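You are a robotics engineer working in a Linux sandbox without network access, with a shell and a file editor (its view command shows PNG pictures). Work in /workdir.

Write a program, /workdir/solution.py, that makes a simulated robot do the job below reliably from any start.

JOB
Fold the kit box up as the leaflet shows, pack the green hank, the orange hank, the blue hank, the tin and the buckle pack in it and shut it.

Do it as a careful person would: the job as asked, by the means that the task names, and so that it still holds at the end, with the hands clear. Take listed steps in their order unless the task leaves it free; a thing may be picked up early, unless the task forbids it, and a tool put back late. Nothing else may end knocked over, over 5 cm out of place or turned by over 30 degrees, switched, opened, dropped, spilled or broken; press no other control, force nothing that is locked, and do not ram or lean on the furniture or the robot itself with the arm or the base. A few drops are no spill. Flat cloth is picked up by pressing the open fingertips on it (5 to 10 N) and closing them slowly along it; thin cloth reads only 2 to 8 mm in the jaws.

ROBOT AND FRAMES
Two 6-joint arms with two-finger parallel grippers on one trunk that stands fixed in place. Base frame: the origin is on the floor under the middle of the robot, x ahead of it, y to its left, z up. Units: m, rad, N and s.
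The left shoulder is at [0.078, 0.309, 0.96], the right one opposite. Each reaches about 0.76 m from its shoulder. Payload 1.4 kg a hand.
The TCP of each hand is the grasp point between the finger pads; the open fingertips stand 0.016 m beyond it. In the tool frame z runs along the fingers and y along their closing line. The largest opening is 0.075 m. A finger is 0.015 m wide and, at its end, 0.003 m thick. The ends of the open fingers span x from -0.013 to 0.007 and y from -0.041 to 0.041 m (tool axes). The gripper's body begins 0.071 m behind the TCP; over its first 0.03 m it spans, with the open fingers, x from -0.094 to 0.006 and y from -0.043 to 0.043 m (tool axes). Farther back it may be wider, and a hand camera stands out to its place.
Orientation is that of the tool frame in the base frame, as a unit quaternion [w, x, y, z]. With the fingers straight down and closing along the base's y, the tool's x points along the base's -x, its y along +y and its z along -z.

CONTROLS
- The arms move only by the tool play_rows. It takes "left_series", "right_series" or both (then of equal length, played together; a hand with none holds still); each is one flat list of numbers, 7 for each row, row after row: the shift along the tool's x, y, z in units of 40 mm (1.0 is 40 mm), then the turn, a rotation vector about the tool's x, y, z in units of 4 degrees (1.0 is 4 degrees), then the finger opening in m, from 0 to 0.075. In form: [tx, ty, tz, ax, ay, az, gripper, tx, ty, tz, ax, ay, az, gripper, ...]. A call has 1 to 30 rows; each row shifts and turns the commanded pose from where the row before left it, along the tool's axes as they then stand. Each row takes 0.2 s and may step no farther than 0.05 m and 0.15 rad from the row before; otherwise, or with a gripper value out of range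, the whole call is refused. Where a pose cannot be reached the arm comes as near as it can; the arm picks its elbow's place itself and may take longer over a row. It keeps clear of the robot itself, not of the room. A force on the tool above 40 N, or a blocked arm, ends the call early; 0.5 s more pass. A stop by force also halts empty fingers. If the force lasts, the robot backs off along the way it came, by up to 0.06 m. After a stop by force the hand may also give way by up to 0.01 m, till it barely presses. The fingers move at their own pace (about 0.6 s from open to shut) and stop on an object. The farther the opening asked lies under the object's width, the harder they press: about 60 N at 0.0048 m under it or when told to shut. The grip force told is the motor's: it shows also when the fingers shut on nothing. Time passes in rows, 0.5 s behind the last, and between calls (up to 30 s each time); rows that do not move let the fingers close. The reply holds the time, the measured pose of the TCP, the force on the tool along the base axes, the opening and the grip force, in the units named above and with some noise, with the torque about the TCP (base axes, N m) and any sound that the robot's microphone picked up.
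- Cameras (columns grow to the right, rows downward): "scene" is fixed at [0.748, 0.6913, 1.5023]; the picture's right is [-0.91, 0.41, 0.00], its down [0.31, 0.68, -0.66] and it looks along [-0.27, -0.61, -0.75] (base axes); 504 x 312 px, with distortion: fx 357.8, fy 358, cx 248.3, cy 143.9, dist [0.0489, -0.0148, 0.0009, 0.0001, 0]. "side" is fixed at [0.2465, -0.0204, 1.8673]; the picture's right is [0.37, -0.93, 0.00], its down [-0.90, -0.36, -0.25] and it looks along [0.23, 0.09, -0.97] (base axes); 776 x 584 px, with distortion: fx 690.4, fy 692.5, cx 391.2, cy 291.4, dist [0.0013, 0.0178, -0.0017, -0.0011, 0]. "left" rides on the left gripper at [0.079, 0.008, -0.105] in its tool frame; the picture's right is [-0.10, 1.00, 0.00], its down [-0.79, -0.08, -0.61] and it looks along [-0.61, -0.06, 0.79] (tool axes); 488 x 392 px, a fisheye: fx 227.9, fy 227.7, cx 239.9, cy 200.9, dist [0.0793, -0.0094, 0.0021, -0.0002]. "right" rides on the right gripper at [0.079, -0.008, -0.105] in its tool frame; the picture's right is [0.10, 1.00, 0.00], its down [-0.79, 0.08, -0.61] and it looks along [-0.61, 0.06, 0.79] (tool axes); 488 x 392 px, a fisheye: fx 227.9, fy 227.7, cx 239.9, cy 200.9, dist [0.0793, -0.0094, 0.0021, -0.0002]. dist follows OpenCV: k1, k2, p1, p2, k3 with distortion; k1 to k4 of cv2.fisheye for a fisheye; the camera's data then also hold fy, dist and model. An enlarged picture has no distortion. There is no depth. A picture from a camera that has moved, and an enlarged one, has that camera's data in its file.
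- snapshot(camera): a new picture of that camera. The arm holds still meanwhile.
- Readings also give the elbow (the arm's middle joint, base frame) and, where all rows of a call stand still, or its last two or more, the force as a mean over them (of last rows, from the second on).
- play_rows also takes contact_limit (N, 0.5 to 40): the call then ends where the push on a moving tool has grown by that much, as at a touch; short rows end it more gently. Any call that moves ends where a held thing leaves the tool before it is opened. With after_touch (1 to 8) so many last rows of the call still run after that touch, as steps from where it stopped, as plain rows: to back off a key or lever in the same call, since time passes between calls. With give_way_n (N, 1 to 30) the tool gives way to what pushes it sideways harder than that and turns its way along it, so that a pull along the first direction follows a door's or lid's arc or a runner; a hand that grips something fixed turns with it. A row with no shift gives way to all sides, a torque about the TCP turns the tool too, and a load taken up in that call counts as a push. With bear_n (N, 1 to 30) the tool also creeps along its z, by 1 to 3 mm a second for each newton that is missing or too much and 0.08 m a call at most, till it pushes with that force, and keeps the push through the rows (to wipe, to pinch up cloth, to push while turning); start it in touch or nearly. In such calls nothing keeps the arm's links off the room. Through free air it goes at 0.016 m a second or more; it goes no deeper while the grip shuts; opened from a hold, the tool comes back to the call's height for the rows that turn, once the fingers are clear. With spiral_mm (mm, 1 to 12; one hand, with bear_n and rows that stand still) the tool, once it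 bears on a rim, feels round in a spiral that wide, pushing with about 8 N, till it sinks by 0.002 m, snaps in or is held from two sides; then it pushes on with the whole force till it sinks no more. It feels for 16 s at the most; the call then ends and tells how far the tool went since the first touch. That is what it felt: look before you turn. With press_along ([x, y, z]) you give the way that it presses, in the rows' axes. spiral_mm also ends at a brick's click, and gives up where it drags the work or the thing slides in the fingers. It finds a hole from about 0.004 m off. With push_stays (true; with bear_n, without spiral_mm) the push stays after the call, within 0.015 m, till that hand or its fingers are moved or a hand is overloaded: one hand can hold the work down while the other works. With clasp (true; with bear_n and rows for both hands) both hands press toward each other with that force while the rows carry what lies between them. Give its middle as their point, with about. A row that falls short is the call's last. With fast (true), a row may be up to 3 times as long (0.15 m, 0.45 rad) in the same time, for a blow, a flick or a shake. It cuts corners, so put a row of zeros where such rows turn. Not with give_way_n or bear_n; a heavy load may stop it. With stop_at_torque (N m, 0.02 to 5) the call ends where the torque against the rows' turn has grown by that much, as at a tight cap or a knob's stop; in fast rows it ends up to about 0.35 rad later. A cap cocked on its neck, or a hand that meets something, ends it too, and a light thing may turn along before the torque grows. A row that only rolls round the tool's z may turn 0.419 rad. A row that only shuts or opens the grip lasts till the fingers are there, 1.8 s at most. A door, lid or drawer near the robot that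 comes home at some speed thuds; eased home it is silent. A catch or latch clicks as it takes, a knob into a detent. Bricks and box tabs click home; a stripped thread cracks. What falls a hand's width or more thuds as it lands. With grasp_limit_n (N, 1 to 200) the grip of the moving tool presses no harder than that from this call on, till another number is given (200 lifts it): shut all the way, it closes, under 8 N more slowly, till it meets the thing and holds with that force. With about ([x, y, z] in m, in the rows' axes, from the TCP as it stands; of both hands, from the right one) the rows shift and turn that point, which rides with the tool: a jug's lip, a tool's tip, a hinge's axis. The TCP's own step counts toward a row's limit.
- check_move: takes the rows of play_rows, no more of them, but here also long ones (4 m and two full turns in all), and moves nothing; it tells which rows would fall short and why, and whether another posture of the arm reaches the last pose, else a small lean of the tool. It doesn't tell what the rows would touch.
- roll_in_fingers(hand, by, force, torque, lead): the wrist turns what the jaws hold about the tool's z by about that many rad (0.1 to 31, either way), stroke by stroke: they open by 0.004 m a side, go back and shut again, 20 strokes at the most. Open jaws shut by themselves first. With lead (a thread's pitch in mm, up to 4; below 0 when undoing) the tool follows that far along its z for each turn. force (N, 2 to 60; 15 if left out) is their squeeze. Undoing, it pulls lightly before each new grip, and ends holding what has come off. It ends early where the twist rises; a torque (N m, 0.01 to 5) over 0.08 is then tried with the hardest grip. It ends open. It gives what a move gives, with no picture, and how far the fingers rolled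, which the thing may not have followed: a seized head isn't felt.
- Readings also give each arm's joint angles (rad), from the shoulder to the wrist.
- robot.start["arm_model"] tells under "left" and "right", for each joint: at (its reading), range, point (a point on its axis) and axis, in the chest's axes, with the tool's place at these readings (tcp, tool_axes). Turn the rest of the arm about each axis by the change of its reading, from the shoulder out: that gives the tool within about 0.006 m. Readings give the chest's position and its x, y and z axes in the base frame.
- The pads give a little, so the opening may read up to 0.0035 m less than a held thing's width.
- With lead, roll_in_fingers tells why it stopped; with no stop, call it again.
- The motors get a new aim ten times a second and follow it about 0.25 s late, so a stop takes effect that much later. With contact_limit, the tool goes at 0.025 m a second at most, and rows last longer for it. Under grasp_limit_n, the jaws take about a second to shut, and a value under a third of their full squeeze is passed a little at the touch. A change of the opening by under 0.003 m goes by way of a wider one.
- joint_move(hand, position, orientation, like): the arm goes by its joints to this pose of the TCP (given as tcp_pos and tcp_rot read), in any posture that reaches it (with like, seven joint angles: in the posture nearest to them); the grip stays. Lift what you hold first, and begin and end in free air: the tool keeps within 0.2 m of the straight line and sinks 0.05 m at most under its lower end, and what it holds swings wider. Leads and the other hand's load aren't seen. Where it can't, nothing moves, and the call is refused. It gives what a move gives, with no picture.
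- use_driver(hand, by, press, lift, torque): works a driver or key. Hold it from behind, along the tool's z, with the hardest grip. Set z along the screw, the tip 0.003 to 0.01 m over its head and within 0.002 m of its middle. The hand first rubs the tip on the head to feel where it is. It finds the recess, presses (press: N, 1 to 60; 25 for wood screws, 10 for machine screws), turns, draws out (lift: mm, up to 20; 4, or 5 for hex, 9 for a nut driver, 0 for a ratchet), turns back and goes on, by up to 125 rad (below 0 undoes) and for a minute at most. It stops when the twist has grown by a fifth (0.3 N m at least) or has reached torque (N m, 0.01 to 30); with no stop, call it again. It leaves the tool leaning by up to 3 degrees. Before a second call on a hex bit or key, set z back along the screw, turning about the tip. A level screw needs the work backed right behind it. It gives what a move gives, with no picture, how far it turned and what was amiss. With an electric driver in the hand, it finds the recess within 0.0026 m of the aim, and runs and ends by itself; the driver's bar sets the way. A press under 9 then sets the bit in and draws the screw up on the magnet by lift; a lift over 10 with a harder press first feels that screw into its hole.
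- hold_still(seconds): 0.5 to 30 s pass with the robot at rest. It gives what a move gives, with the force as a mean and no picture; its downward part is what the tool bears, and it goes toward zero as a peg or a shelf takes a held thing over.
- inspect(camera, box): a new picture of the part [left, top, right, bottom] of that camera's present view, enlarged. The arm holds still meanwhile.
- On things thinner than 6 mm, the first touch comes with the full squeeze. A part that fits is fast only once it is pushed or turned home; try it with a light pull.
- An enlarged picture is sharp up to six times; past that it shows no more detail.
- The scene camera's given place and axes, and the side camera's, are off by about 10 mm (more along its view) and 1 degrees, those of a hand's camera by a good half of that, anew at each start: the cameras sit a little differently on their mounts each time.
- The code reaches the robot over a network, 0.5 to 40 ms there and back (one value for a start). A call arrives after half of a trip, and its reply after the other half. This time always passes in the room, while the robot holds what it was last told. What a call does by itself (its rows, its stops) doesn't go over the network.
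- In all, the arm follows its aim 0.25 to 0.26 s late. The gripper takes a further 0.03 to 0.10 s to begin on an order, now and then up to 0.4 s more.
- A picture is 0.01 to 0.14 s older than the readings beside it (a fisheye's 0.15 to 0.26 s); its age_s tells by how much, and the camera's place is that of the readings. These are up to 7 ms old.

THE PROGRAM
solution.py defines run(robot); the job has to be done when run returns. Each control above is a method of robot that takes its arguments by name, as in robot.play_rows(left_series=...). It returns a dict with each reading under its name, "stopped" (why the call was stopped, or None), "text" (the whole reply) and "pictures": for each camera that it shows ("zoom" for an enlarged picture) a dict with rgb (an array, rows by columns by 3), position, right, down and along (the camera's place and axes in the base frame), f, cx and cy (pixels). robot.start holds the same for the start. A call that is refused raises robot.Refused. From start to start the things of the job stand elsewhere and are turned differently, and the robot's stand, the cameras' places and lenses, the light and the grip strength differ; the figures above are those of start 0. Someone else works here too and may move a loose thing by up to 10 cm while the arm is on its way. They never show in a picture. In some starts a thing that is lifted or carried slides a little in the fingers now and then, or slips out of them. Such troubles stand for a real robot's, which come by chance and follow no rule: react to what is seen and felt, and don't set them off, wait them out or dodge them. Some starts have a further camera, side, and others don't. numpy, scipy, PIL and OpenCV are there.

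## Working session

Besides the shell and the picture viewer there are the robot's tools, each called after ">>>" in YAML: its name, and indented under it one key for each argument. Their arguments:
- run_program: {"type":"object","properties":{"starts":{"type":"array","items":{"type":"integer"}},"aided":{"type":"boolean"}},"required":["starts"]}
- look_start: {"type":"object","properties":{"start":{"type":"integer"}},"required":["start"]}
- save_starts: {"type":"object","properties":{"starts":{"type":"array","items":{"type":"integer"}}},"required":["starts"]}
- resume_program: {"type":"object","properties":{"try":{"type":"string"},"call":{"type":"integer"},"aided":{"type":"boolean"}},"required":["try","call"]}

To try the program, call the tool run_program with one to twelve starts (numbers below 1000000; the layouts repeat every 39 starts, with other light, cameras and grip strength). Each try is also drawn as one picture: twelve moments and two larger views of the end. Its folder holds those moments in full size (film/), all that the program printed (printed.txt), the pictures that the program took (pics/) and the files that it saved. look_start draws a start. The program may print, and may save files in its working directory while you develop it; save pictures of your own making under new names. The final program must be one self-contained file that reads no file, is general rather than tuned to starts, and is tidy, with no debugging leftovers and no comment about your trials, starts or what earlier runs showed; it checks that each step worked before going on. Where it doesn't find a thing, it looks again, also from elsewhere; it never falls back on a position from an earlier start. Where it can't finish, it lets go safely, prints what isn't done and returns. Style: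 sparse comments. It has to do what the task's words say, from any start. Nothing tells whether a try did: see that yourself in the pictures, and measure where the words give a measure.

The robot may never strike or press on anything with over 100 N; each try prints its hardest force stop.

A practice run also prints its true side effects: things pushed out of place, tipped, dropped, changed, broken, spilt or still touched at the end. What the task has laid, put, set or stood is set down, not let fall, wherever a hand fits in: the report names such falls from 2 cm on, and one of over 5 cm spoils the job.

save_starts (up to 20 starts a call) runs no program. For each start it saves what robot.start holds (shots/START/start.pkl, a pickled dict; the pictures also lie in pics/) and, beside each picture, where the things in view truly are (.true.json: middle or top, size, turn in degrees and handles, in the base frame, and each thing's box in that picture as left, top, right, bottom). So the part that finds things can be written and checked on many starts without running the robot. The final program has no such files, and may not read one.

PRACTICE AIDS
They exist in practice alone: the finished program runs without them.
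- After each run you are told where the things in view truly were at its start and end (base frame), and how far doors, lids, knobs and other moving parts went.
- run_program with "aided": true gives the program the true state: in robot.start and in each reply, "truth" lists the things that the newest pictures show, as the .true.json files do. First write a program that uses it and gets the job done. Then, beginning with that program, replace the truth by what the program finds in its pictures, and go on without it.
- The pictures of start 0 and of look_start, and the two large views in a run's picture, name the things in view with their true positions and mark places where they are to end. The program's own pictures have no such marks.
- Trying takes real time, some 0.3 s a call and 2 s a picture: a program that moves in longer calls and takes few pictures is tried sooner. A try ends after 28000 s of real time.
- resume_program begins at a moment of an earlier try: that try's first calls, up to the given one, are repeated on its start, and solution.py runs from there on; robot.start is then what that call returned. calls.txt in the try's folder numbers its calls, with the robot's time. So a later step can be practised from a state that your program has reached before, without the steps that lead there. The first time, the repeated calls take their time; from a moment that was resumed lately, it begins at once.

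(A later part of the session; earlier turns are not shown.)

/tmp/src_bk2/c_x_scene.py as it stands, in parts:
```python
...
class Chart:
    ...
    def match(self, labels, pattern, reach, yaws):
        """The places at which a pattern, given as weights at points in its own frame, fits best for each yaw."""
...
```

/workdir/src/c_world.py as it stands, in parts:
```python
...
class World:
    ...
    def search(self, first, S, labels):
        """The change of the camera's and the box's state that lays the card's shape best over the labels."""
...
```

>>> run_program:
  starts: [1,36,4,17]
  aided: true

```text
start 1: the program ran to its end; ended at 338 s after 179 calls; force stops 0; side effects: none; picture: runs/090_start1/film.png
truly, at the start (base frame, m): kit box middle [0.514, 0.044, 0.741], turned 19.0 degrees; green hank middle [0.577, -0.301, 0.75], turned -21.0 degrees; kit box inside top [0.514, 0.045, 0.743], turned 19.0 degrees; orange hank middle [0.432, -0.267, 0.75], turned 51.0 degrees; blue hank middle [0.351, 0.372, 0.75], turned -178.0 degrees; tin middle [0.638, -0.233, 0.749], turned -93.0 degrees; buckle pack middle [0.565, 0.406, 0.749], turned -170.0 degrees; kit box left lid wing middle [0.332, 0.207, 0.741], turned to 0.0 degrees (shut 90.0, open 0.0); kit box left back ear middle [0.358, 0.103, 0.741], turned to 0.0 degrees (shut 90.0, open 0.0); kit box left front ear middle [0.429, -0.1, 0.741], turned to -0.0 degrees (shut 90.0, open 0.0); kit box left side middle [0.393, 0.001, 0.741], turned to 0.0 degrees (shut 90.0, open 0.0); kit box lid middle [0.444, 0.243, 0.741], turned to 0.0 degrees (shut 90.0, open 0.0); kit box back wall middle [0.478, 0.146, 0.741], turned to -0.0 degrees (shut 90.0, open 0.0); kit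 box lid flap middle [0.411, 0.336, 0.741], turned to 0.0 degrees (shut 90.0, open 0.0); kit box front wall middle [0.55, -0.058, 0.741], turned to -0.0 degrees (shut 90.0, open 0.0); kit box wall top middle [0.56, -0.087, 0.741], turned to -0.0 degrees (shut 90.0, open 0.0)
truly, at the end (base frame, m): kit box middle [0.418, 0.032, 0.742], turned 5.0 degrees; green hank middle [0.577, -0.301, 0.75], turned -21.0 degrees; kit box inside top [0.418, 0.034, 0.743], turned 5.0 degrees; orange hank middle [0.432, -0.267, 0.75], turned 51.0 degrees; blue hank middle [0.35, 0.377, 0.75], turned -176.0 degrees; tin middle [0.638, -0.233, 0.749], turned -93.0 degrees; buckle pack middle [0.565, 0.406, 0.749], turned -170.0 degrees; kit box lid flap middle [0.389, 0.34, 0.742], turned to 0.5 degrees (shut 90.0, open 0.0); kit box lid middle [0.398, 0.242, 0.741], turned to 0.1 degrees (shut 90.0, open 0.0); kit box left lid wing middle [0.281, 0.235, 0.742], turned to 0.3 degrees (shut 90.0, open 0.0); kit box left back ear middle [0.291, 0.121, 0.769], turned to -39.8 degrees (shut 90.0, open 0.0); kit box right lid wing middle [0.515, 0.257, 0.742], turned to 0.4 degrees (shut 90.0, open 0.0); kit box back wall middle [0.408, 0.14, 0.742], turned to 0.1 degrees (shut 90.0, open 0.0); kit box inner wall middle [0.433, -0.131, 0.756], turned to 21.3 degrees (shut 90.0, open 0.0); kit box left front ear middle [0.345, -0.077, 0.767], turned to 35.2 degrees (shut 90.0, open 0.0); kit box right back ear middle [0.527, 0.143, 0.769], turned to -41.8 degrees (shut 90.0, open 0.0)
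truly, parts that move: kit box left lid wing turns from 90 (shut) to 0 (open) degrees: 0 at the start, 0 to 0.3 on the way, 0.3 at the end; kit box left back ear turns from 90 (shut) to 0 (open) degrees: 0 at the start, -72.8 to 0.3 on the way, -39.8 at the end; kit box left front ear turns from 90 (shut) to 0 (open) degrees: -0 at the start, -67.7 to 73.4 on the way, 35.2 at the end; kit box left side turns from 90 (shut) to 0 (open) degrees: 0 at the start, 0 to 159.2 on the way, 94.2 at the end; kit box lid turns from 90 (shut) to 0 (open) degrees: 0 at the start, -0.2 to 0.2 on the way, 0.1 at the end; kit box back wall turns from 90 (shut) to 0 (open) degrees: -0 at the start, -0.2 to 0.3 on the way, 0.1 at the end; kit box lid flap turns from 90 (shut) to 0 (open) degrees: 0 at the start, 0 to 0.5 on the way, 0.5 at the end; kit box front wall turns from 90 (shut) to 0 (open) degrees: -0 at the start, -2.3 to 0.2 on the way, -0.8 at the end

start 36: the program ran to its end; ended at 417 s after 218 calls; force stops 0; side effects: none; picture: runs/090_start36/film.png
truly, at the start (base frame, m): kit box middle [0.485, 0.112, 0.741], turned 144.0 degrees; green hank middle [0.313, -0.373, 0.75], turned 164.0 degrees; kit box inside top [0.484, 0.111, 0.743], turned 144.0 degrees; orange hank middle [0.327, -0.281, 0.75], turned -55.0 degrees; blue hank middle [0.352, 0.331, 0.75], turned -174.0 degrees; tin middle [0.512, -0.319, 0.749], turned 2.0 degrees; buckle pack middle [0.499, 0.42, 0.749], turned -85.0 degrees; kit box lid flap middle [0.302, -0.138, 0.741], turned to 0.0 degrees (shut 90.0, open 0.0); kit box right back ear middle [0.318, 0.101, 0.741], turned to 0.0 degrees (shut 90.0, open 0.0); kit box right side middle [0.381, 0.188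, 0.741], turned to 0.0 degrees (shut 90.0, open 0.0); kit box lid middle [0.36, -0.058, 0.741], turned to 0.0 degrees (shut 90.0, open 0.0); kit box right lid wing middle [0.263, 0.008, 0.741], turned to 0.0 degrees (shut 90.0, open 0.0); kit box left lid wing middle [0.453, -0.13, 0.741], turned to 0.0 degrees (shut 90.0, open 0.0); kit box right front ear middle [0.445, 0.275, 0.741], turned to -0.0 degrees (shut 90.0, open 0.0); kit box back wall middle [0.421, 0.025, 0.741], turned to -0.0 degrees (shut 90.0, open 0.0); kit box left back ear middle [0.524, -0.05, 0.741], turned to 0.0 degrees (shut 90.0, open 0.0)
truly, at the end (base frame, m): kit box middle [0.415, 0.062, 0.741], turned -177.0 degrees; green hank middle [0.313, -0.373, 0.75], turned 164.0 degrees; kit box inside top [0.415, 0.06, 0.743], turned -177.0 degrees; orange hank middle [0.325, -0.314, 0.75], turned -34.0 degrees; blue hank middle [0.352, 0.331, 0.75], turned -174.0 degrees; tin middle [0.512, -0.319, 0.749], turned 2.0 degrees; buckle pack middle [0.499, 0.42, 0.749], turned -85.0 degrees; kit box wall top middle [0.411, 0.14, 0.795], turned to 87.3 degrees (shut 90.0, open 0.0); kit box front wall middle [0.411, 0.144, 0.768], turned to 89.5 degrees (shut 90.0, open 0.0); kit box inner wall middle [0.412, 0.136, 0.769], turned to 91.9 degrees (shut 90.0, open 0.0); kit box lid flap middle [0.429, -0.248, 0.742], turned to 0.0 degrees (shut 90.0, open 0.0); kit box right lid wing middle [0.307, -0.158, 0.742], turned to 0.1 degrees (shut 90.0, open 0.0); kit box lid middle [0.424, -0.149, 0.741], turned to -0.0 degrees (shut 90.0, open 0.0); kit box right side middle [0.314, 0.057, 0.768], turned to 90.4 degrees (shut 90.0, open 0.0); cord end fuser plug middle [0.33, 0.603, 0.83], turned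 180.0 degrees; kit box left side middle [0.516, 0.066, 0.768], turned to 91.3 degrees (shut 90.0, open 0.0)
truly, parts that move: kit box lid flap turns from 90 (shut) to 0 (open) degrees: 0 at the start, 0 to 0 on the way, 0 at the end; kit box right back ear turns from 90 (shut) to 0 (open) degrees: 0 at the start, -62.7 to 172 on the way, 95.8 at the end; kit box right side turns from 90 (shut) to 0 (open) degrees: 0 at the start, 0 to 158.5 on the way, 90.4 at the end; kit box lid turns from 90 (shut) to 0 (open) degrees: 0 at the start, -0.2 to 0.3 on the way, -0 at the end; kit box right lid wing turns from 90 (shut) to 0 (open) degrees: 0 at the start, 0 to 0.1 on the way, 0.1 at the end; kit box left lid wing turns from 90 (shut) to 0 (open) degrees: 0 at the start, 0 to 0.1 on the way, 0.1 at the end; kit box right front ear turns from 90 (shut) to 0 (open) degrees: -0 at the start, -62.4 to 172.1 on the way, 89.6 at the end; kit box back wall turns from 90 (shut) to 0 (open) degrees: -0 at the start, -0.3 to 0.3 on the way, 0 at the end

start 4: the program ran to its end; ended at 858 s after 466 calls; force stops 0; side effects: none; picture: runs/090_start4/film.png
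truly, at the start (base frame, m): kit box middle [0.457, 0.024, 0.741], turned 27.0 degrees; green hank middle [0.484, -0.23, 0.75], turned -146.0 degrees; kit box inside top [0.456, 0.026, 0.743], turned 27.0 degrees; orange hank middle [0.434, -0.341, 0.75], turned -73.0 degrees; blue hank middle [0.586, 0.444, 0.75], turned 99.0 degrees; tin middle [0.521, -0.387, 0.749], turned -58.0 degrees; buckle pack middle [0.694, 0.391, 0.749], turned 149.0 degrees; kit box left front ear middle [0.392, -0.13, 0.741], turned to -0.0 degrees (shut 90.0, open 0.0); kit box left side middle [0.343, -0.034, 0.741], turned to 0.0 degrees (shut 90.0, open 0.0); cord end fuser plug middle [0.38, 0.653, 0.83], turned 180.0 degrees; kit box wall top middle [0.52, -0.099, 0.741], turned to -0.0 degrees (shut 90.0, open 0.0); kit box front wall middle [0.506, -0.072, 0.741], turned to -0.0 degrees (shut 90.0, open 0.0); kit box inner wall middle [0.533, -0.125, 0.741], turned to -0.0 degrees (shut 90.0, open 0.0); charging pad plug middle [0.1, 0.653, 0.83], turned 180.0 degrees; kit box lid flap middle [0.315, 0.3, 0.741], turned to 0.0 degrees (shut 90.0, open 0.0); kit box left back ear middle [0.294, 0.061, 0.741], turned to 0.0 degrees (shut 90.0, open 0.0)
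truly, at the end (base frame, m): kit box middle [0.413, -0.053, 0.741], turned 3.0 degrees; green hank middle [0.339, -0.056, 0.753], turned -92.0 degrees; kit box inside top [0.413, -0.052, 0.743], turned 3.0 degrees; orange hank middle [0.386, -0.061, 0.753], turned 93.0 degrees; blue hank middle [0.431, -0.041, 0.753], turned -86.0 degrees; tin middle [0.521, -0.387, 0.749], turned -58.0 degrees; buckle pack middle [0.487, -0.022, 0.766], turned -177.0 degrees; kit box lid flap middle [0.4, 0.23, 0.826], turned to 56.5 degrees (shut 90.0, open 0.0); kit box left lid wing middle [0.307, 0.144, 0.802], turned to 91.0 degrees (shut 90.0, open 0.0); kit box wall top middle [0.417, -0.132, 0.795], turned to 85.3 degrees (shut 90.0, open 0.0); kit box lid middle [0.404, 0.151, 0.782], turned to -1.4 degrees (shut 90.0, open 0.0); kit box front wall middle [0.417, -0.135, 0.768], turned to 89.5 degrees (shut 90.0, open 0.0); kit box inner wall middle [0.417, -0.128, 0.769], turned to 93.9 degrees (shut 90.0, open 0.0); kit box right lid wing middle [0.497, 0.153, 0.802], turned to 100.9 degrees (shut 90.0, open 0.0); kit box left side middle [0.312, -0.058, 0.768], turned to 90.6 degrees (shut 90.0, open 0.0); kit box back wall middle [0.408, 0.053, 0.75], turned to 19.0 degrees (shut 90.0, open 0.0)
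truly, parts that move: kit box left front ear turns from 90 (shut) to 0 (open) degrees: -0 at the start, -73.6 to 172 on the way, 89.6 at the end; kit box left side turns from 90 (shut) to 0 (open) degrees: 0 at the start, 0 to 161.4 on the way, 90.6 at the end; kit box wall top turns from 90 (shut) to 0 (open) degrees: -0 at the start, -6.5 to 87 on the way, 85.3 at the end; kit box front wall turns from 90 (shut) to 0 (open) degrees: -0 at the start, -2 to 90.9 on the way, 89.5 at the end; kit box inner wall turns from 90 (shut) to 0 (open) degrees: -0 at the start, -0 to 129.3 on the way, 93.9 at the end; kit box lid flap turns from 90 (shut) to 0 (open) degrees: 0 at the start, 0 to 99.7 on the way, 56.5 at the end; kit box left back ear turns from 90 (shut) to 0 (open) degrees: 0 at the start, -73.8 to 172 on the way, 94 at the end; kit box lid turns from 90 (shut) to 0 (open) degrees: -0 at the start, -7.5 to 0.8 on the way, -1.4 at the end

start 17: the program ran to its end; ended at 560 s after 293 calls; force stops 2, the hardest at 40 N; side effects: none; picture: runs/090_start17/film.png
truly, at the start (base frame, m): kit box middle [0.358, -0.15, 0.741], turned 8.0 degrees; green hank middle [0.253, -0.466, 0.75], turned -125.0 degrees; kit box inside top [0.358, -0.148, 0.743], turned 8.0 degrees; orange hank middle [0.479, -0.39, 0.75], turned -123.0 degrees; blue hank middle [0.31, 0.288, 0.75], turned 178.0 degrees; tin middle [0.399, -0.418, 0.749], turned 11.0 degrees; buckle pack middle [0.261, 0.403, 0.749], turned 30.0 degrees; cord end fuser plug middle [0.23, 0.553, 0.83], turned 180.0 degrees; kit box left front ear middle [0.247, -0.275, 0.741], turned to -0.0 degrees (shut 90.0, open 0.0); kit box front wall middle [0.374, -0.257,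 0.741], turned to -0.0 degrees (shut 90.0, open 0.0); kit box wall top middle [0.378, -0.287, 0.741], turned to -0.0 degrees (shut 90.0, open 0.0); kit box inner wall middle [0.383, -0.316, 0.741], turned to -0.0 degrees (shut 90.0, open 0.0); kit box left side middle [0.231, -0.169, 0.741], turned to 0.0 degrees (shut 90.0, open 0.0); kit box lid flap middle [0.313, 0.157, 0.741], turned to 0.0 degrees (shut 90.0, open 0.0); kit box right front ear middle [0.501, -0.238, 0.741], turned to -0.0 degrees (shut 90.0, open 0.0); kit box left back ear middle [0.216, -0.062, 0.741], turned to 0.0 degrees (shut 90.0, open 0.0)
truly, at the end (base frame, m): kit box middle [0.421, -0.075, 0.741], turned 2.0 degrees; green hank middle [0.253, -0.466, 0.75], turned -125.0 degrees; kit box inside top [0.421, -0.074, 0.743], turned 2.0 degrees; orange hank middle [0.479, -0.39, 0.75], turned -123.0 degrees; blue hank middle [0.309, 0.29, 0.75], turned -179.0 degrees; tin middle [0.399, -0.418, 0.749], turned 11.0 degrees; buckle pack middle [0.261, 0.403, 0.749], turned 30.0 degrees; kit box inner wall middle [0.426, -0.199, 0.791], turned to 60.1 degrees (shut 90.0, open 0.0); kit box wall top middle [0.427, -0.208, 0.765], turned to 32.8 degrees (shut 90.0, open 0.0); kit box lid flap middle [0.408, 0.234, 0.742], turned to 0.3 degrees (shut 90.0, open 0.0); kit box left front ear middle [0.346, -0.154, 0.774], turned to 96.6 degrees (shut 90.0, open 0.0); kit box front wall middle [0.426, -0.182, 0.752], turned to 22.3 degrees (shut 90.0, open 0.0); kit box left lid wing middle [0.295, 0.134, 0.742], turned to 0.2 degrees (shut 90.0, open 0.0); kit box lid middle [0.412, 0.136, 0.742], turned to -0.3 degrees (shut 90.0, open 0.0); cord end fuser plug middle [0.23, 0.553, 0.83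], turned 180.0 degrees; kit box right front ear middle [0.504, -0.147, 0.774], turned to 96.0 degrees (shut 90.0, open 0.0)
truly, parts that move: kit box left front ear turns from 90 (shut) to 0 (open) degrees: -0 at the start, -60.2 to 172.1 on the way, 96.6 at the end; kit box front wall turns from 90 (shut) to 0 (open) degrees: -0 at the start, -2.3 to 91.3 on the way, 22.3 at the end; kit box wall top turns from 90 (shut) to 0 (open) degrees: -0 at the start, -0 to 75 on the way, 32.8 at the end; kit box inner wall turns from 90 (shut) to 0 (open) degrees: -0 at the start, -0 to 126.5 on the way, 60.1 at the end; kit box left side turns from 90 (shut) to 0 (open) degrees: 0 at the start, 0 to 157.7 on the way, 77.7 at the end; kit box lid flap turns from 90 (shut) to 0 (open) degrees: 0 at the start, 0 to 0.3 on the way, 0.3 at the end; kit box right front ear turns from 90 (shut) to 0 (open) degrees: -0 at the start, -23.5 to 172 on the way, 96 at the end; kit box left back ear turns from 90 (shut) to 0 (open) degrees: 0 at the start, -60.4 to 172 on the way, 77.7 at the end
```

```bash
cd /workdir; python3 dev/sm.py 090
```

```text
090_start1 bent[sss]56#34 rs[Sssssoo]172#91 ls[ssoo]237#123 <GAVE UP could not fold the left front ear in@332> twwwwww end 338 

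090_start17 bent[sss]55#34 rs[Ssso]115#65 <stop@147  row 9 (right hand):  40 N > ls[sSso]183#101 lfe[twww]233#129 rfe[tw]264#146 lbe[tw]294#163 rbe[tw]325#180 lifte[ooL]386#208 <stop@401  row 8 (right hand): the arm was blocked> <stop@458  row 12 (right hand):  40 N > <GAVE UP could not close the front wall@554> RoRRRRRRR end 560 

090_start36 bent[sss]56#34 ls[Ssso]124#69 rs[sso]176#96 lfe[tw]202#110 rfe[tw]231#129 lbe[tw]271#149 rbe[tw]305#166 lifte[L]328#176 <stop@339  row 8 (left hand): the arm was blocked> tray[RSRR]404#215 <TROUBLE raise the left wing no way to reach the left wing@404> <TROUBLE raise the left wing no way to reach the left wing@404> <TROUBLE raise the left wing no way to reach the left wing@404> <TROUBLE raise the left wing no way to reach the left wing@404> <TROUBLE raise the left wing no way to reach the left wing@404> <TROUBLE raise the left wing no way to reach the left wing@404> <TROUBLE raise the left wing no way to reach the left wing@404> <TROUBLE raise the left wing no way to reach the left wing@404> <TROUBLE raise the left wing no way to reach the left wing@404> <TROUBLE raise the left wing no way to reach the left wing@404> <TROUBLE raise the left wing no way to reach the left wing@404> <TROUBLE raise the left wing no way to reach the left wing@404> <GAVE UP could not raise the left wing@404>  end 417 

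090_start4 bent[sss]55#34 rs[Ssssso]151#82 <stop@151 WHY ['left hand out of reach, approached as far as the arm can: row 5 > <TROUBLE raise the left side an arm fell short of its aim@151> <stop@151 WHY ['left hand out of reach, approached as far as the arm can: row 5 > ls[sso]215#120 lfe[tw]241#134 rfe[tw]275#151 lbe[tw]315#173 rbe[tw]346#190 lifte[oL]387#208 <TROUBLE close the front wall no way to reach the front wall with both hands@387> <stop@418  row 8 (right hand): the arm was blocked> <stop@474  row 8 (right hand): the arm was blocked> tray[SRSRRRR]529#276 lw[so]565#291 rw[sssSo]637#324 flap[sso]682#345 raise[U]703#355 <TROUBLE the tin has moved@703> <TROUBLE the tin has moved@703> bp[ppp]751#393 <TROUBLE the buckle pack has moved@751> gh[pp]776#411 oh[p]802#426 bh[p]827#441 <TROUBLE the tin has moved@827> <TROUBLE the buckle pack has moved@827> <TROUBLE the buckle pack has moved@827> <TROUBLE the buckle pack has moved@827> <TROUBLE the buckle pack has moved@827> <TROUBLE the buckle pack has moved@827> <TROUBLE the buckle pack has moved@827> <GAVE UP could not pack the buckle pack@827> ppppppp end 858 
```

```bash
cd /workdir; python3 dev/cl.py 090_start1/ 60 300 '^keep|gripped|slid |placed' | cut -c1-170
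```

```text
/workdir/runs/090_start1/
 look 14 right 0.90 {T=9 I=29} [417 9 3]
 stroke right side flip 1 lean -20 tilt 34 along 1 pin 15.0 shut 11.3
 look 16 left 0.99 {Rs=2} [416 9 3]
83 after L tip 123 58 82 miss -0 -3 1 F -1 1 -2 w 74.8 g 0 {} @421,0.003,2,0
 stroke right side flip 1 lean 20 tilt 34 along -1 pin 15.0 shut 11.2
 look 18 right 0.98 {Rs=5} [422 10 4]
96 after R tip 118 -56 82 miss 0 0 1 F 4 -0 -2 w 75.0 g 0 {Rs=5 T=11 I=22} @425,0.003,3,0
 stroke right side flip -1 lean -20 tilt 34 along 1 pin 15.1 shut 11.3
 look 20 left 0.82 {Rs=14} [421 12 4]
110 after L tip 125 52 81 miss -0 -1 2 F -0 1 -1 w 74.9 g 0 {Rs=15} @422,0.004,3,0
 look 21 left 0.95 {T=7 Rs=16} [419 11 4]
 stroke right side flip 1 lean -20 tilt 48 along 1 pin 16.2 shut 12.1
 look 22 left 0.95 {Rs=27} [411 13 5]
125 after L tip 130 50 81 miss 0 0 1 F -6 3 -0 w 74.9 g 0 {Rs=27} @413,0.004,4,0
 look 23 right 0.91 {I=31} [410 13 5]
overfold right side 157 left 1.58 1 [ 0.5  -0.  -0.866] 1
138 push 128 L tip 90 50 16 miss -22 5 4 F 10 -2 6 w 0.1 g 0 {Rbe=-3 Rs=136 Rfe=-3} @413,0.004,4,0
139 push 128 L tip 92 49 14 miss -24 6 6 F 11 -3 6 w 0.1 g 0 {} @413,0.004,4,0
140 push 131 L tip 91 49 13 miss -23 6 7 F 4 2 8 w 0.1 g 0 {} @413,0.004,4,0
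141 push 133 L tip 93 48 11 miss -24 7 9 F 7 1 10 w 0.1 g 0 {} @413,0.004,4,0
142 push 131 L tip 96 46 7 miss -28 9 13 F 10 -1 10 w 0.1 g 0 {} @413,0.004,4,0
143 push 136 L tip 97 45 6 miss -29 10 14 F 8 1 10 w 0.1 g 0 {} @413,0.004,4,0
150 over 149 L tip 96 45 5 miss -28 10 15 F 9 -0 13 w 0.1 g 0 R tip -24 -45 1 miss 4 -0 2 F -1 0 22 w 0.0 g 0 {} @412,0.004,4,0
 look 25 left 0.98 {Rs=80 Rfe=-2} [407 14 7]
153 after L tip 150 50 82 miss -1 -2 4 F -0 -1 -3 w 0.1 g 0 {Rs=80 Rbe=-1 Rfe=-1} @41,0.005,6,0
overfold right side 163.0 left 0.98 1 [ 0.259 -0.  -0.966] 1
159 push 140 L tip 68 56 29 miss -2 -1 -13 F 5 -1 12 w 0.1 g 0 {Rbe=-16 Rs=143 Rfe=-16} @409,0.005,6,0
160 push 145 L tip 67 56 26 miss -0 -1 -10 F 6 -3 12 w 0.1 g 0 {Rbe=-26 Rs=146 Rfe=-26} @409,0.005,6,0
161 push 147 L tip 65 56 25 miss 1 -1 -8 F 3 -0 14 w 0.1 g 0 {Rbe=-31 Rs=148 Rfe=-31} @409,0.005,6,0
162 push 151 L tip 64 57 22 miss 3 -2 -6 F 3 1 15 w 0.1 g 0 {Rbe=-43 Rs=151 Rfe=-43} @409,0.005,6,0
163 push 161 L tip 60 57 15 miss 6 -2 1 F 2 0 14 w 0.1 g 0 {Rbe=-75 Rs=160 Rfe=-75} @409,0.005,6,0
169 over 162 L tip 60 57 15 miss 6 -2 1 F 2 1 15 w 0.1 g 0 R tip -25 -44 1 miss 6 -2 2 F -0 1 21 w 0.0 g 0 {Rfe=-77} @409,0.005,6,0
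 look 27 left 0.89 {Rs=96 Rfe=-41 Rbe=-43} [409 15 7]
172 after L tip 136 54 83 miss 0 -1 2 F 0 -0 -2 w 0.1 g 0 {Rbe=-42 Rs=95 Rfe=-43} @409,0.005,6,0
172 KEEP right side L tip 136 54 83 miss 0 -1 2 F 0 -0 -2 w 0.1 g 0 R tip -27 -45 1 miss 6 -2 2 F -1 -1 20 w 0.0 g 0 {} @409,0.005,6,0
 stroke left side flip -1 lean 0 tilt 34 along 1 pin 15.0 shut 11.3
 look 30 left 0.83 {T=5 Ls=19} [405 14 7]
186 after L tip -122 53 85 miss 0 0 -3 F -1 1 -2 w 74.9 g 0 {Ls=17} @41,0.003,6,0
 stroke left side flip -1 lean 20 tilt 48 along 0 pin 17.5 shut 13.1
 look 32 left 0.83 {Ls=31} [410 15 7]
198 after L tip -124 -1 84 miss -0 0 -2 F 0 1 -2 w 74.7 g 0 {Ls=29} @415,0.004,6,0
 look 33 left 0.97 {I=33} [412 14 7]
overfold left side 157 right 0.82 -1 [ 0. 0. -1.] 1
210 push 138 R tip -77 -58 24 miss 9 3 -4 F -8 -1 13 w 0.0 g 0 {Ls=141 Lfe=-12 Lbe=-12} @415,0.002,6,0
211 push 141 R tip -76 -58 23 miss 8 3 -3 F -6 1 14 w 0.0 g 0 {Lfe=-20 Ls=144 Lbe=-20} @415,0.002,6,0
212 push 143 R tip -75 -58 21 miss 7 3 -1 F -6 1 15 w 0.0 g 0 {Lfe=-26 Ls=146 Lbe=-26} @415,0.002,6,0
213 push 146 R tip -74 -58 20 miss 6 3 0 F -6 0 17 w 0.0 g 0 {Lfe=-32 Ls=148 Lbe=-32} @415,0.002,6,0
214 push 150 R tip -73 -58 18 miss 5 3 2 F -7 -1 16 w 0.0 g 0 {Lfe=-45 Ls=152 Lbe=-44} @415,0.002,6,0
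215 push 159 R tip -70 -58 13 miss 2 3 7 F -5 2 18 w 0.0 g 0 {Lfe=-68 Ls=159 Lbe=-72} @415,0.002,6,0
221 over 159 L tip 23 51 -0 miss -3 -6 3 F -1 1 19 w 0.0 g 0 R tip -70 -58 13 miss 2 3 7 F -5 2 18 w 0.0 g 0 {} @415,0.002,6,0
 look 35 right 0.92 {T=3 Ls=85 Lfe=-31 Lbe=-39} [412 12 8]
224 after R tip -138 -52 82 miss -0 -0 1 F -0 -0 -2 w 0.0 g 0 {Lfe=-37 Ls=94 Lbe=-40} @415,0.002,6,0
overfold left side 165.5127358411645 right 0.21 -1 [ 0. 0. -1.] 1
228 push 179 R tip -58 -64 2 miss -8 9 13 F -4 -2 6 w 0.0 g 0 {} @415,0.002,6,0
234 over 179 L tip 22 53 -0 miss -3 -6 3 F 0 1 20 w 0.0 g 0 R tip -58 -64 2 miss -8 9 13 F -5 -1 6 w 0.0 g 0 {} @415,0.002,6,0
 look 37 right 0.85 {Ls=100 Lfe=-40 Lbe=-22} [411 13 7]
237 after R tip -127 -60 83 miss -3 2 1 F -0 -1 -2 w 0.0 g 0 {Lfe=-35 Ls=82} @414,0.002,6,0
237 KEEP left side L tip 24 52 -0 miss -2 -6 3 F 1 1 19 w 0.0 g 0 R tip -127 -60 83 miss -3 2 1 F -0 -1 -2 w 0.0 g 0 {} @414,0.002,6,0
 look 39 left 0.89 {Ls=83 Lfe=-34 Lbe=-42} [411 11 7]
gauge left front ear -36 82
left front ear right (-1, 0, 0)
252 twist R tip -82 -89 34 miss -4 1 1 F -2 -2 2 w 39.8 g 1 {Lfe=73 Ls=88} @414,0.002,6,0
gauge left front ear 36 20
 look 43 right 0.86 {Lfe=34} [411 9 7]
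255 ear left R tip -98 -99 71 miss -0 4 2 F -0 -0 -2 w 54.3 g 0 {Lfe=35} @414,0.002,6,0
gauge left front ear 36 22
left front ear right (1, 0, 0)
267 ear R tip -120 -94 34 miss 21 57 -12 F -2 -11 7 w 0.0 g 0 {Ls=82} @414,0.014,5,0
gauge left front ear 39 25
 look 46 right 0.86 {T=7 Ls=94 Lfe=39 Lbe=-44 Rfe=-49 Rbe=-40} [412 15 7]
269 ear left R tip -94 -102 77 miss 2 -1 1 F -1 -0 -1 w 43.8 g 0 {Ls=94} @414,0.014,5,0
gauge left front ear 36 36
left front ear right (1, 0, 0)
280 ear R tip -118 -95 34 miss 19 59 -12 F -2 -11 6 w 0.2 g 0 {Lfe=52 Ls=85} @41,0.02,3,0
gauge left front ear 36 33
 look 49 right 0.80 {T=5 Lfe=36} [413 23 6]
282 ear left R tip -93 -104 76 miss 1 -1 2 F -1 1 -2 w 43.6 g 0 {Lfe=35 Ls=93} @415,0.021,5,0
gauge left front ear 36 37
 look 51 right 0.83 {Lbe=-46 Rs=94 Rfe=-47} [412 24 6]
left front ear right (1, 0, -10)
293 ear R tip -110 -100 33 miss 11 64 -11 F -0 -10 6 w 0.0 g 35 {Lfe=51 Ls=90} @41,0.025,3,0
gauge left front ear 36 48
295 ear left R tip -94 -100 72 miss 1 -4 2 F -1 0 -2 w 44.2 g 0 {Lfe=35 Ls=94} @416,0.028,5,0
gauge left front ear 36 43
left front ear right (1, 0, -10)
```

```bash
cd /workdir; cat > dev/ears.py <<'EOF'
import sys,glob,re
for d in sorted(sum([glob.glob('/workdir/runs/%s*'%a) for a in sys.argv[1:]],[])):
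    out=[]
    for l in open(d+'/log.txt'):
        m=re.match(r'(left|right) (front|back) ear (left|right) \((.*)\)',l)
        if m: cur='%s%s:%s(%s)'%(m[1][0],m[2][0],m[3][0].upper(),m[4].replace(' ','')); nm=m[1]+' '+m[2]+' ear'; sd=m[1]+' side'
        m=re.match(r'\d+ ear [LR] tip .*miss (\S+) (\S+) (\S+) .* w (\S+) g',l)
        if m:
            g=lambda k:(re.search("'%s': (-?\d+)"%k,l) or [0,'?'])[1]
            out.append(cur+('ok' if 4<float(m[4])<22 else 'FAIL[%s,%s,%s w%s e%s s%s]'%(m[1],m[2],m[3],m[4],g(nm),g(sd))))
    if out: print(d[14:],' '.join(out))
EOF
python3 dev/ears.py 078 085 090 2>/dev/null; python3 dev/cl.py 090_start17 176 235 '^keep' | cut -c1-150
```

```text
078_start1 lf:R(1,0,0)FAIL[22,27,-2 w37.5 e-140 s82] rf:R(-1,0,-20)ok lb:L(-1,0,-10)FAIL[21,-27,-1 w36.1 e-140 s83] rb:L(1,0,-10)ok
078_start10 lf:R(1,0,0)ok rf:R(-1,0,-10)ok lb:L(-1,0,-10)ok rb:L(1,0,-20)ok
078_start24 lf:R(1,0,0)ok rf:R(1,18,10)ok lb:L(-1,0,0)ok rb:L(1,0,-20)ok
078_start36 lf:L(1,0,10)ok rf:L(-1,0,0)FAIL[-10,62,-13 w0.2 e82 s90] lb:R(1,0,20)FAIL[31,-37,-6 w0.1 e100 s61] rb:R(1,0,10)FAIL[-1,2,1 w2.4 e-16 s82]
085_start17 lf:R(1,0,0)FAIL[17,58,-13 w0.1 e57 s88] lf:R(1,18,0)ok rf:R(1,0,0)ok lb:L(-1,0,-10)ok rb:L(1,0,-20)ok
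085_start36 lf:L(1,0,10)FAIL[10,24,-11 w0.0 e41 s93]
090_start1 lf:R(1,0,0)FAIL[21,57,-12 w0.0 e35 s82] lf:R(1,0,0)FAIL[19,59,-12 w0.2 e52 s85] lf:R(1,0,-10)FAIL[11,64,-11 w0.0 e51 s90] lf:R(1,0,-10)FAIL[13,67,-11 w0.0 e39 s88] lf:R(1,0,-10)FAIL[11,67,-12 w0.3 e53 s89] lf:R(1,0,-10)FAIL[15,68,-12 w0.0 e35 s84]
090_start17 lf:R(1,0,0)FAIL[18,58,-13 w0.0 e56 s87] lf:R(1,0,0)ok lf:R(1,0,0)ok rf:R(-1,0,0)ok lb:L(-1,0,-10)ok rb:L(1,0,-20)ok
090_start36 lf:L(1,0,10)ok rf:L(-1,0,0)ok lb:R(-1,0,28)FAIL[5,-2,-4 w22.3 e172 s92] rb:R(1,0,0)ok
090_start4 lf:R(1,0,0)ok rf:R(-1,0,-10)ok lb:L(-1,0,0)FAIL[15,-55,-13 w1.7 e172 s85] rb:L(1,0,-10)ok
/workdir/runs/090_start17
180 over 160 L tip -5 116 -2 miss 3 -1 5 F 1 -0 18 w 0.0 g 42 R tip -65 -54 15 miss -3 -1 5 F -3 1 17 w 0.1 g 0 {Lfe=-60 Ls=158 Lbe=-60} @426,-0.078,4
 look 31 right 0.98 {T=7 Ls=91 Lfe=-29 Lbe=-22} [419 -77 4]
183 after R tip -140 -54 85 miss -0 0 -2 F -1 0 -2 w 0.1 g 0 {Lfe=-29 Ls=92 Lbe=-29} @426,-0.078,4,0
183 KEEP left side L tip -6 115 -2 miss 4 -1 5 F 0 -0 19 w 0.0 g 42 R tip -140 -54 85 miss -0 0 -2 F -1 0 -2 w 0.1 g 0 {} @426,-0.078,4,0
gauge left front ear -30 99
 look 34 right 0.94 {T=5 I=37} [420 -77 4]
left front ear right (-1, 0, 0)
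192 twist R tip -81 -89 35 miss -4 1 -0 F -1 -2 1 w 42.3 g 0 {Lfe=71 Ls=87} @426,-0.078,4,0
gauge left front ear 27 26
 look 35 right 0.99 {I=35 Lfe=27 Lbe=-31} [420 -77 4]
195 ear left R tip -97 -97 73 miss -1 2 0 F -0 1 -3 w 54.8 g 0 {Lfe=34} @426,-0.078,4,0
gauge left front ear 30 35
left front ear right (1, 0, 0)
207 ear R tip -117 -94 35 miss 18 58 -13 F -2 -10 7 w 0.0 g 8 {Lfe=56} @42,-0.069,1,0
gauge left front ear 36 53
 look 38 right 1.00 {Lfe=36} [418 -71 2]
209 ear left R tip -86 -103 79 miss -1 -2 -1 F -1 2 -2 w 44.1 g 0 {Lfe=35 Ls=92} @425,-0.069,2,0
gauge left front ear 33 33
left front ear right (1, 0, 0)
219 ear R tip -110 -91 35 miss 11 55 -13 F -2 -11 6 w 5.1 g 9 {Lfe=112 Ls=89} @42,-0.063,0,0
gauge left front ear 63 47
 look 41 right 1.00 {Lfe=63} [412 -63 -0]
222 ear left R tip -77 -110 78 miss -4 3 -0 F -0 1 -2 w 44.0 g 0 {Lfe=62 Ls=92} @42,-0.063,0,0
gauge left front ear 60 38
left front ear right (1, 0, 0)
231 ear R tip -99 -36 20 miss 0 -0 2 F -3 -2 1 w 10.0 g 28 {Lfe=172 Ls=89} @42,-0.063,0,0
gauge left front ear 96 54
 look 44 right 1.00 {Ls=88 Lfe=95} [413 -65 0]
233 ear left R tip -93 -94 79 miss 0 0 -1 F -1 1 -2 w 43.9 g 0 {Lfe=97} @421,-0.064,0,0
233 KEEP left front ear L tip -6 114 -2 miss 2 -13 5 F 1 3 20 w 0.0 g 42 R tip -93 -94 79 miss 0 0 -1 F -1 1 -2 w 43.9 g 0 {} @421,-0.064,0,0
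 look 46 right 0.60 {} [413 -65 0]
gauge right front ear -6 128
 look 47 right 0.64 {} [413 -65 0]
right front ear right (-1, 0, -10)
```

```bash
cd /workdir; python3 dev/cl.py 090_start17 322 470 '^keep|^stopped|gauge' | cut -c1-170; python3 dev/cl.py 090_start17 138 150 '^keep|^stopped|gauge' | cut -c1-170
```

```text
/workdir/runs/090_start17
323 ear L tip 101 38 23 miss -2 -1 -1 F 6 -3 2 w 17.8 g 14 {Rbe=172 Rs=92} @42,-0.057,-1,0
 look 68 left 1.00 {Rs=86 Rbe=97} [409 -54 -0]
325 ear left L tip 93 95 83 miss -1 -2 2 F -3 3 -3 w 44.5 g 0 {Rbe=97 Rs=86} @418,-0.056,0,0
325 KEEP right back ear L tip 93 95 83 miss -1 -2 2 F -3 3 -3 w 44.5 g 0 R tip -4 -113 -1 miss 5 2 4 F -1 1 20 w 0.1 g 4 {} @418,-0.056,0,0
overfold left side 100 right 0.49 -1 [ 0. 0. -1.] 1
340 over 93 L tip -4 112 -2 miss 3 3 5 F 1 1 18 w 0.0 g 0 R tip -99 -61 37 miss -0 6 2 F -8 -3 1 w 0.1 g 4 {Ls=92} @427,-0.055,3,0
342 after R tip -156 -50 81 miss -1 2 -1 F -1 -0 -2 w 0.1 g 4 {} @427,-0.055,3,0
 look 73 left 1.00 {Ls=92 Rbe=99} [419 -53 3]
overfold right side 100 right 1.48 -1 [ 0.   0.259 -0.966] 1
361 over 92 L tip -27 44 -2 miss 8 1 5 F -1 1 20 w 0.0 g 0 R tip 100 -54 32 miss -1 0 6 F 11 0 -2 w 0.1 g 5 {Rs=92} @424,-0.056,2,0
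 look 75 right 0.98 {Rs=84} [417 -57 2]
363 after R tip 138 -45 79 miss 1 2 5 F -1 -0 -3 w 0.1 g 4 {Rs=87} @424,-0.056,2,0
 look 76 left 0.98 {Rs=86} [417 -55 2]
lift right (25, 1, 0, 52)
378 pinched L tip -50 18 -2 miss 6 -3 5 F -0 -1 19 w 0.0 g 0 R tip 22 -158 25 miss 3 -2 2 F 1 -2 2 w 2.4 g 34 {I=37 T=13} @424,-0.056,2,0
382 lift L tip -50 18 -2 miss 6 -3 5 F -0 -1 19 w 0.0 g 0 R tip 22 -82 89 miss 3 4 2 F -7 -6 -2 w 2.4 g 34 {I=10 T=5 F=81} @424,-0.056,2,0
 look 78 right 0.75 {F=45 T=5 I=15} [416 -56 2]
386 lifted R tip 23 -151 117 miss 1 1 1 F -1 -1 -3 w 50.4 g 0 {I=24 T=9 F=40} @424,-0.056,2,0
386 KEEP lifted L tip -51 18 -2 miss 6 -3 5 F -0 -1 20 w 0.0 g 0 R tip 23 -151 117 miss 1 1 1 F -1 -1 -3 w 50.4 g 0 {} @424,-0.056,2,0
 look 80 right 0.78 {F=40 T=15} [416 -55 2]
roll right (-42, 1, 15, 55) 2.72
393 roll R tip -42 -63 47 miss -0 -5 -11 F -5 -9 10 w 35.7 g 2 {T=36 I=67 Lfe=108 F=91 Rfe=108} @424,-0.056,2,0
395 harder R tip -42 -61 45 miss -0 -7 -9 F -1 -14 15 w 36.2 g 5 {} @424,-0.056,2,0
397 pinch R tip -42 -77 35 miss -0 -1 -11 F 0 1 8 w 8.9 g 51 {T=48 I=126 Lfe=90 Rfe=90} @424,-0.056,2,0
401 press R tip -46 -76 24 miss 4 -2 -6 F -0 -2 23 w 11.0 g 4 {T=70 I=107} @424,-0.056,2,0
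WHY ['', 'stopped in row 8 (right hand): the arm was blocked; the commanded pose is now the measured one']
405 stop L tip -43 11 6 miss 0 -0 -0 F 1 -0 2 w 0.0 g 0 R tip -45 -77 27 miss 0 0 0 F 3 1 4 w 9.3 g 8 {I=110} @425,-0.056,2,0
decide [(0.89), (0.92)]
 look 81 right 0.92 {F=52 T=30 I=77 Lbe=96} [410 -107 7]
415 rolled R tip 10 -59 125 miss 2 -1 -1 F -5 -2 -1 w 50.2 g 0 {I=70 Lbe=77 T=38 F=51 Rfe=88 Ls=89} @421,-0.108,7,0
 look 82 left 0.92 {T=34 I=73} [410 -107 7]
 look 83 right 1.00 {T=37 I=71} [412 -106 8]
overfold right side 100 right 0.57 -1 [ 0. 0. -1.] 1
427 over 87 L tip -29 47 -2 miss 8 -2 5 F -1 2 20 w 0.1 g 10 R tip 104 -56 35 miss -4 1 3 F 12 -0 -1 w 0.0 g 4 {Rs=92} @419,-0.108,7,0
 look 84 right 1.00 {T=39 I=69} [411 -109 6]
429 after R tip 135 -54 79 miss 2 5 5 F 1 0 -2 w 0.0 g 4 {Rs=87} @418,-0.108,7,0
 look 85 left 0.90 {Lbe=94} [410 -108 6]
roll right (-55, 1, 0, 55) 1.27
449 roll R tip -55 -61 59 miss 0 -7 -24 F -1 -11 20 w 35.7 g 0 {Lfe=105 F=91} @418,-0.107,6,0
451 harder R tip -55 -59 59 miss 0 -9 -23 F -1 -15 24 w 36.2 g 2 {Lfe=109 I=68} @418,-0.107,6,0
453 pinch R tip -55 -73 54 miss -0 -5 -30 F -2 -1 20 w 0.0 g 38 {Lfe=92 T=75 F=87 Ls=91 Rs=89} @418,-0.107,6,0
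decide [(0.98)]
 look 87 right 0.99 {T=20 I=89} [411 -104 6]
458 rolled R tip 9 -114 123 miss 0 -0 1 F 5 1 1 w 49.8 g 0 {T=40 Rs=87 F=52} @418,-0.107,6,0
 look 88 right 0.78 {T=23 I=85} [411 -104 6]
roll right (-55, 1, 0, 55) 1.53
WHY ['', 'stopped in row 12 (right hand): the force on the tool passed its limit at 40 N ']
464 stop L tip -5 39 6 miss -0 0 0 F 0 0 2 w 0.1 g 11 R tip -59 -66 65 miss -0 0 0 F -0 0 1 w 39.0 g 0 {Lfe=97 F=60} @416,-0.084,3,0
decide [(0.88)]
 look 89 right 0.98 {T=7 I=102} [411 -82 4]
/workdir/runs/090_start17
138 slid R tip 121 -1 32 miss 1 2 1 F -8 -3 1 w 2.5 g 34 {Rs=89} @417,-0.08,3,0
 look 26 right 0.92 {Rs=85} [409 -80 2]
141 placed R tip 105 -17 84 miss -1 0 1 F -0 0 -2 w 40.6 g 0 {Rs=86} @417,-0.08,3,0
 stroke left side flip 1 lean 0 tilt 34 along 0 pin 17.1 shut 12.8
147 gripped R tip -122 1 2 miss 4 -1 2 F -2 1 24 w 65.2 g 15 {} @417,-0.08,3,0
WHY ['', 'stopped in row 9 (right hand): the force on the tool passed its limit at 40 N ']
149 stop L tip -64 403 214 miss 0 -0 -0 F -0 -0 1 w 0.0 g 37 R tip -116 -1 23 miss 0 0 -0 F 2 1 1 w 53.2 g 0 {Ls=26} @423,-0.078,3,0
 look 28 right 0.97 {Ls=25} [415 -77 3]
```

```bash
cd /workdir; python3 dev/cl.py 090_start36 325 404 '^keep|^stopped|gauge|TROUB|look' | cut -c1-150; python3 dev/cl.py 090_start4 385 530 '^keep|^stopped|gauge|look|slid|placed' | cut -c1-150
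```

```text
/workdir/runs/090_start36
328 lifted L tip 50 -147 114 miss -1 -1 -1 F -2 1 -1 w 50.1 g 0 {I=14 T=12 F=42} @417,0.038,179,0
328 KEEP lifted L tip 50 -147 114 miss -1 -1 -1 F -2 1 -1 w 50.1 g 0 R tip -44 19 5 miss 1 -5 -2 F 5 3 23 w 0.0 g 11 {} @417,0.038,179,0
roll left (55, -1, 0, 55) 1.68
335 roll L tip 59 -66 48 miss -4 -1 -12 F 5 -12 13 w 36.1 g 3 {Rfe=107 T=57 I=41 F=91 Lfe=112} @417,0.038,179,0
337 harder L tip 59 -65 47 miss -4 -3 -12 F 1 -16 15 w 36.3 g 4 {Lfe=110} @417,0.037,179,0
339 pinch L tip 59 -80 35 miss -4 2 -11 F 2 -2 10 w 8.5 g 52 {Rfe=90 T=62 I=118 Rs=88 Lfe=90} @418,0.037,180,0
WHY ['', 'stopped in row 8 (left hand): the arm was blocked; the commanded pose is now the measured one']
343 stop L tip 63 -82 31 miss 0 -0 0 F -1 1 4 w 9.2 g 6 R tip -46 14 6 miss 0 -0 -0 F -6 -4 0 w 0.0 g 11 {T=70 I=110} @417,0.038,179,0
decide [(0.26), (0.9)]
354 rolled L tip 5 -68 125 miss -0 -4 -1 F 7 -2 -1 w 50.1 g 0 {Lbe=86 I=68 T=36 F=51 Rfe=88} @418,0.075,168,0
slide left 0.2684172151952184 ('right side', 0, -1, 0) [0.43 0.08 3.246]
364 slid L tip 100 39 32 miss -1 -0 1 F 4 -4 0 w 2.3 g 36 {Rs=90} @416,0.061,-177,0
366 placed L tip 103 0 87 miss -1 -0 1 F -0 -0 -2 w 39.8 g 0 {} @416,0.061,-177,0
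roll left (55, -1, 0, 65) 1.47
379 roll L tip 53 -38 45 miss 2 -29 -9 F 3 -1 4 w 35.1 g 0 {I=93 T=46 F=85} @416,0.061,-177,0
381 pinch L tip 52 -62 22 miss 3 -16 2 F 2 1 0 w 0.0 g 45 {Rfe=90 I=107 F=88 T=49} @416,0.061,-177,0
decide [(0.92)]
386 rolled L tip -9 -106 125 miss 1 -1 -1 F -4 2 1 w 50.3 g 0 {I=68 T=36 F=51} @416,0.062,-178,0
roll left (55, -1, -15, 55) 1.51
392 roll L tip 52 -65 35 miss 3 -2 0 F 2 -8 7 w 35.9 g 2 {Rfe=92 T=44 I=82 F=90 Lfe=92} @416,0.062,-177,0
395 pinch L tip 53 -79 25 miss 2 1 -1 F 4 -2 5 w 8.5 g 54 {Rfe=90 I=117 T=62 Lfe=90} @416,0.062,-177,0
398 press L tip 56 -79 21 miss -1 1 -4 F 4 -2 23 w 9.6 g 7 heard: click, click {I=96 T=84} @417,0.062,-177,0
401 home L tip 56 -78 23 miss -1 0 -5 F 1 -2 22 w 16.5 g 0 {I=92 T=88} @417,0.062,-177,0
decide [(0.92)]
404 rolled L tip -10 -108 125 miss 0 0 -1 F -5 2 0 w 49.8 g 0 {} @417,0.062,-177,0
404 KEEP tray L tip -10 -108 125 miss 0 0 -1 F -5 2 0 w 49.8 g 0 R tip 2 68 5 miss -1 -3 -2 F 2 3 23 w 0.1 g 13 {} @417,0.062,-177,0
GAVE UP could not raise the left wing
/workdir/runs/090_start4
387 lifted R tip -27 -149 111 miss 3 1 1 F 1 1 -2 w 50.4 g 0 {I=28 F=38} @406,0.016,6,0
387 KEEP lifted L tip 43 18 3 miss 1 -4 -0 F -2 2 22 w 0.0 g 0 R tip -27 -149 111 miss 3 1 1 F 1 1 -2 w 50.4 g 0 {} @406,0.016,6,0
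TROUBLE close the front wall no way to reach the front wall with both hands
roll right (-55, 1, 0, 55) 1.92
415 roll R tip -57 -64 44 miss 2 -3 -9 F -2 -10 11 w 33.5 g 6 {Lfe=104 T=20 I=91 F=91} @41,-0.031,2,0
418 pinch R tip -57 -77 37 miss 2 -1 -13 F -1 -1 10 w 9.8 g 54 {Lfe=90 T=40 I=129 Rs=90} @41,-0.031,2,0
WHY ['', 'stopped in row 8 (right hand): the arm was blocked; the commanded pose is now the measured one']
422 stop L tip -1 45 6 miss -0 0 0 F 1 -1 -1 w 0.2 g 18 R tip -62 -77 34 miss 0 0 0 F 2 0 4 w 11.5 g 5 {T=48 I=124} @409,-0.032,2,0
decide [(0.8), (0.87)]
432 rolled R tip 2 -60 124 miss -1 -1 0 F -6 -2 -1 w 49.5 g 0 {I=72 T=23 F=51 Rfe=88} @417,-0.08,6,0
roll right (-55, 1, 15, 55) 2.35
458 roll R tip -54 -71 43 miss -1 4 -8 F -0 -10 10 w 48.5 g 58 {I=123 T=-6 F=69} @411,-0.034,1,0
461 pinch R tip -54 -65 50 miss -1 -13 -26 F -3 -8 12 w 48.8 g 58 {B=4 F=76 Rs=92} @411,-0.033,1,4
decide [(0.97)]
465 rolled R tip 11 -111 127 miss -3 2 -3 F 4 3 1 w 49.6 g 0 {I=72 T=5 F=51 Rs=88 Rfe=96} @411,-0.034,1,0
roll right (-55, 1, 0, 65) 2.37
472 roll R tip -55 -63 38 miss 0 -4 -2 F -4 -8 7 w 35.6 g 2 {Lfe=97 T=17 I=103 F=91} @411,-0.033,1,0
474 pinch R tip -54 -78 24 miss -1 -0 0 F -1 1 4 w 8.5 g 43 {Lfe=90 I=124 T=54 Ls=91} @411,-0.033,1,0
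WHY ['', 'stopped in row 8 (right hand): the arm was blocked; the commanded pose is now the measured one']
479 stop L tip -1 60 5 miss 0 0 0 F -0 -1 1 w 0.0 g 0 R tip -58 -80 27 miss -0 -0 0 F 3 1 4 w 8.5 g 41 {I=120 T=59 Rfe=90} @412,-0.034,1,0
decide [(0.54), (0.95)]
488 rolled R tip 3 -90 124 miss -1 -1 0 F -7 -2 -1 w 50.1 g 0 {I=73 T=31 F=52 Rfe=88} @414,-0.054,5,0
roll right (-55, 1, -15, 55) 2.66
502 roll R tip -61 -70 37 miss 6 3 -2 F -4 -9 11 w 49.1 g 48 {I=121 T=-4 F=67 Rs=90} @414,-0.054,5,0
504 pinch R tip -60 -66 37 miss 5 -12 -13 F -6 -9 11 w 48.9 g 59 {Lfe=94 B=2 F=78 Rs=92} @415,-0.053,5,1
decide [(0.96)]
510 rolled R tip 10 -110 124 miss -1 1 -0 F 5 2 1 w 49.8 g 0 {I=73 T=9 F=52 Rs=88 Rfe=96} @415,-0.053,5,0
roll right (-66, 1, 0, 55) 3.36
516 roll R tip -68 -64 37 miss 2 -3 -2 F -2 -7 8 w 35.7 g 2 {Lfe=96 T=23 I=98 F=91} @415,-0.053,5,0
519 pinch R tip -67 -79 26 miss 1 1 -2 F -3 1 5 w 8.1 g 49 {Lfe=90 I=123 T=56} @415,-0.053,5,0
523 press R tip -68 -79 23 miss 2 1 -5 F -8 -2 23 w 9.2 g 7 heard: click, click {I=99 T=81} @415,-0.053,5,0
525 home R tip -69 -79 23 miss 3 1 -5 F -2 -2 23 w 18.4 g 0 {I=93 T=87} @415,-0.053,5,0
decide [(0.8)]
529 rolled R tip 9 -109 124 miss 0 0 0 F 4 1 0 w 50.1 g 0 {Rfe=90} @415,-0.053,5,0
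529 KEEP tray L tip -3 68 1 miss 1 -2 2 F -2 1 21 w 0.0 g 0 R tip 9 -109 124 miss 0 0 0 F 4 1 0 w 50.1 g 0 {} @415,-0.053,5,0
 stroke left wing flip -1 lean 0 tilt 34 along 0 pin 23.0 shut 17.3
```

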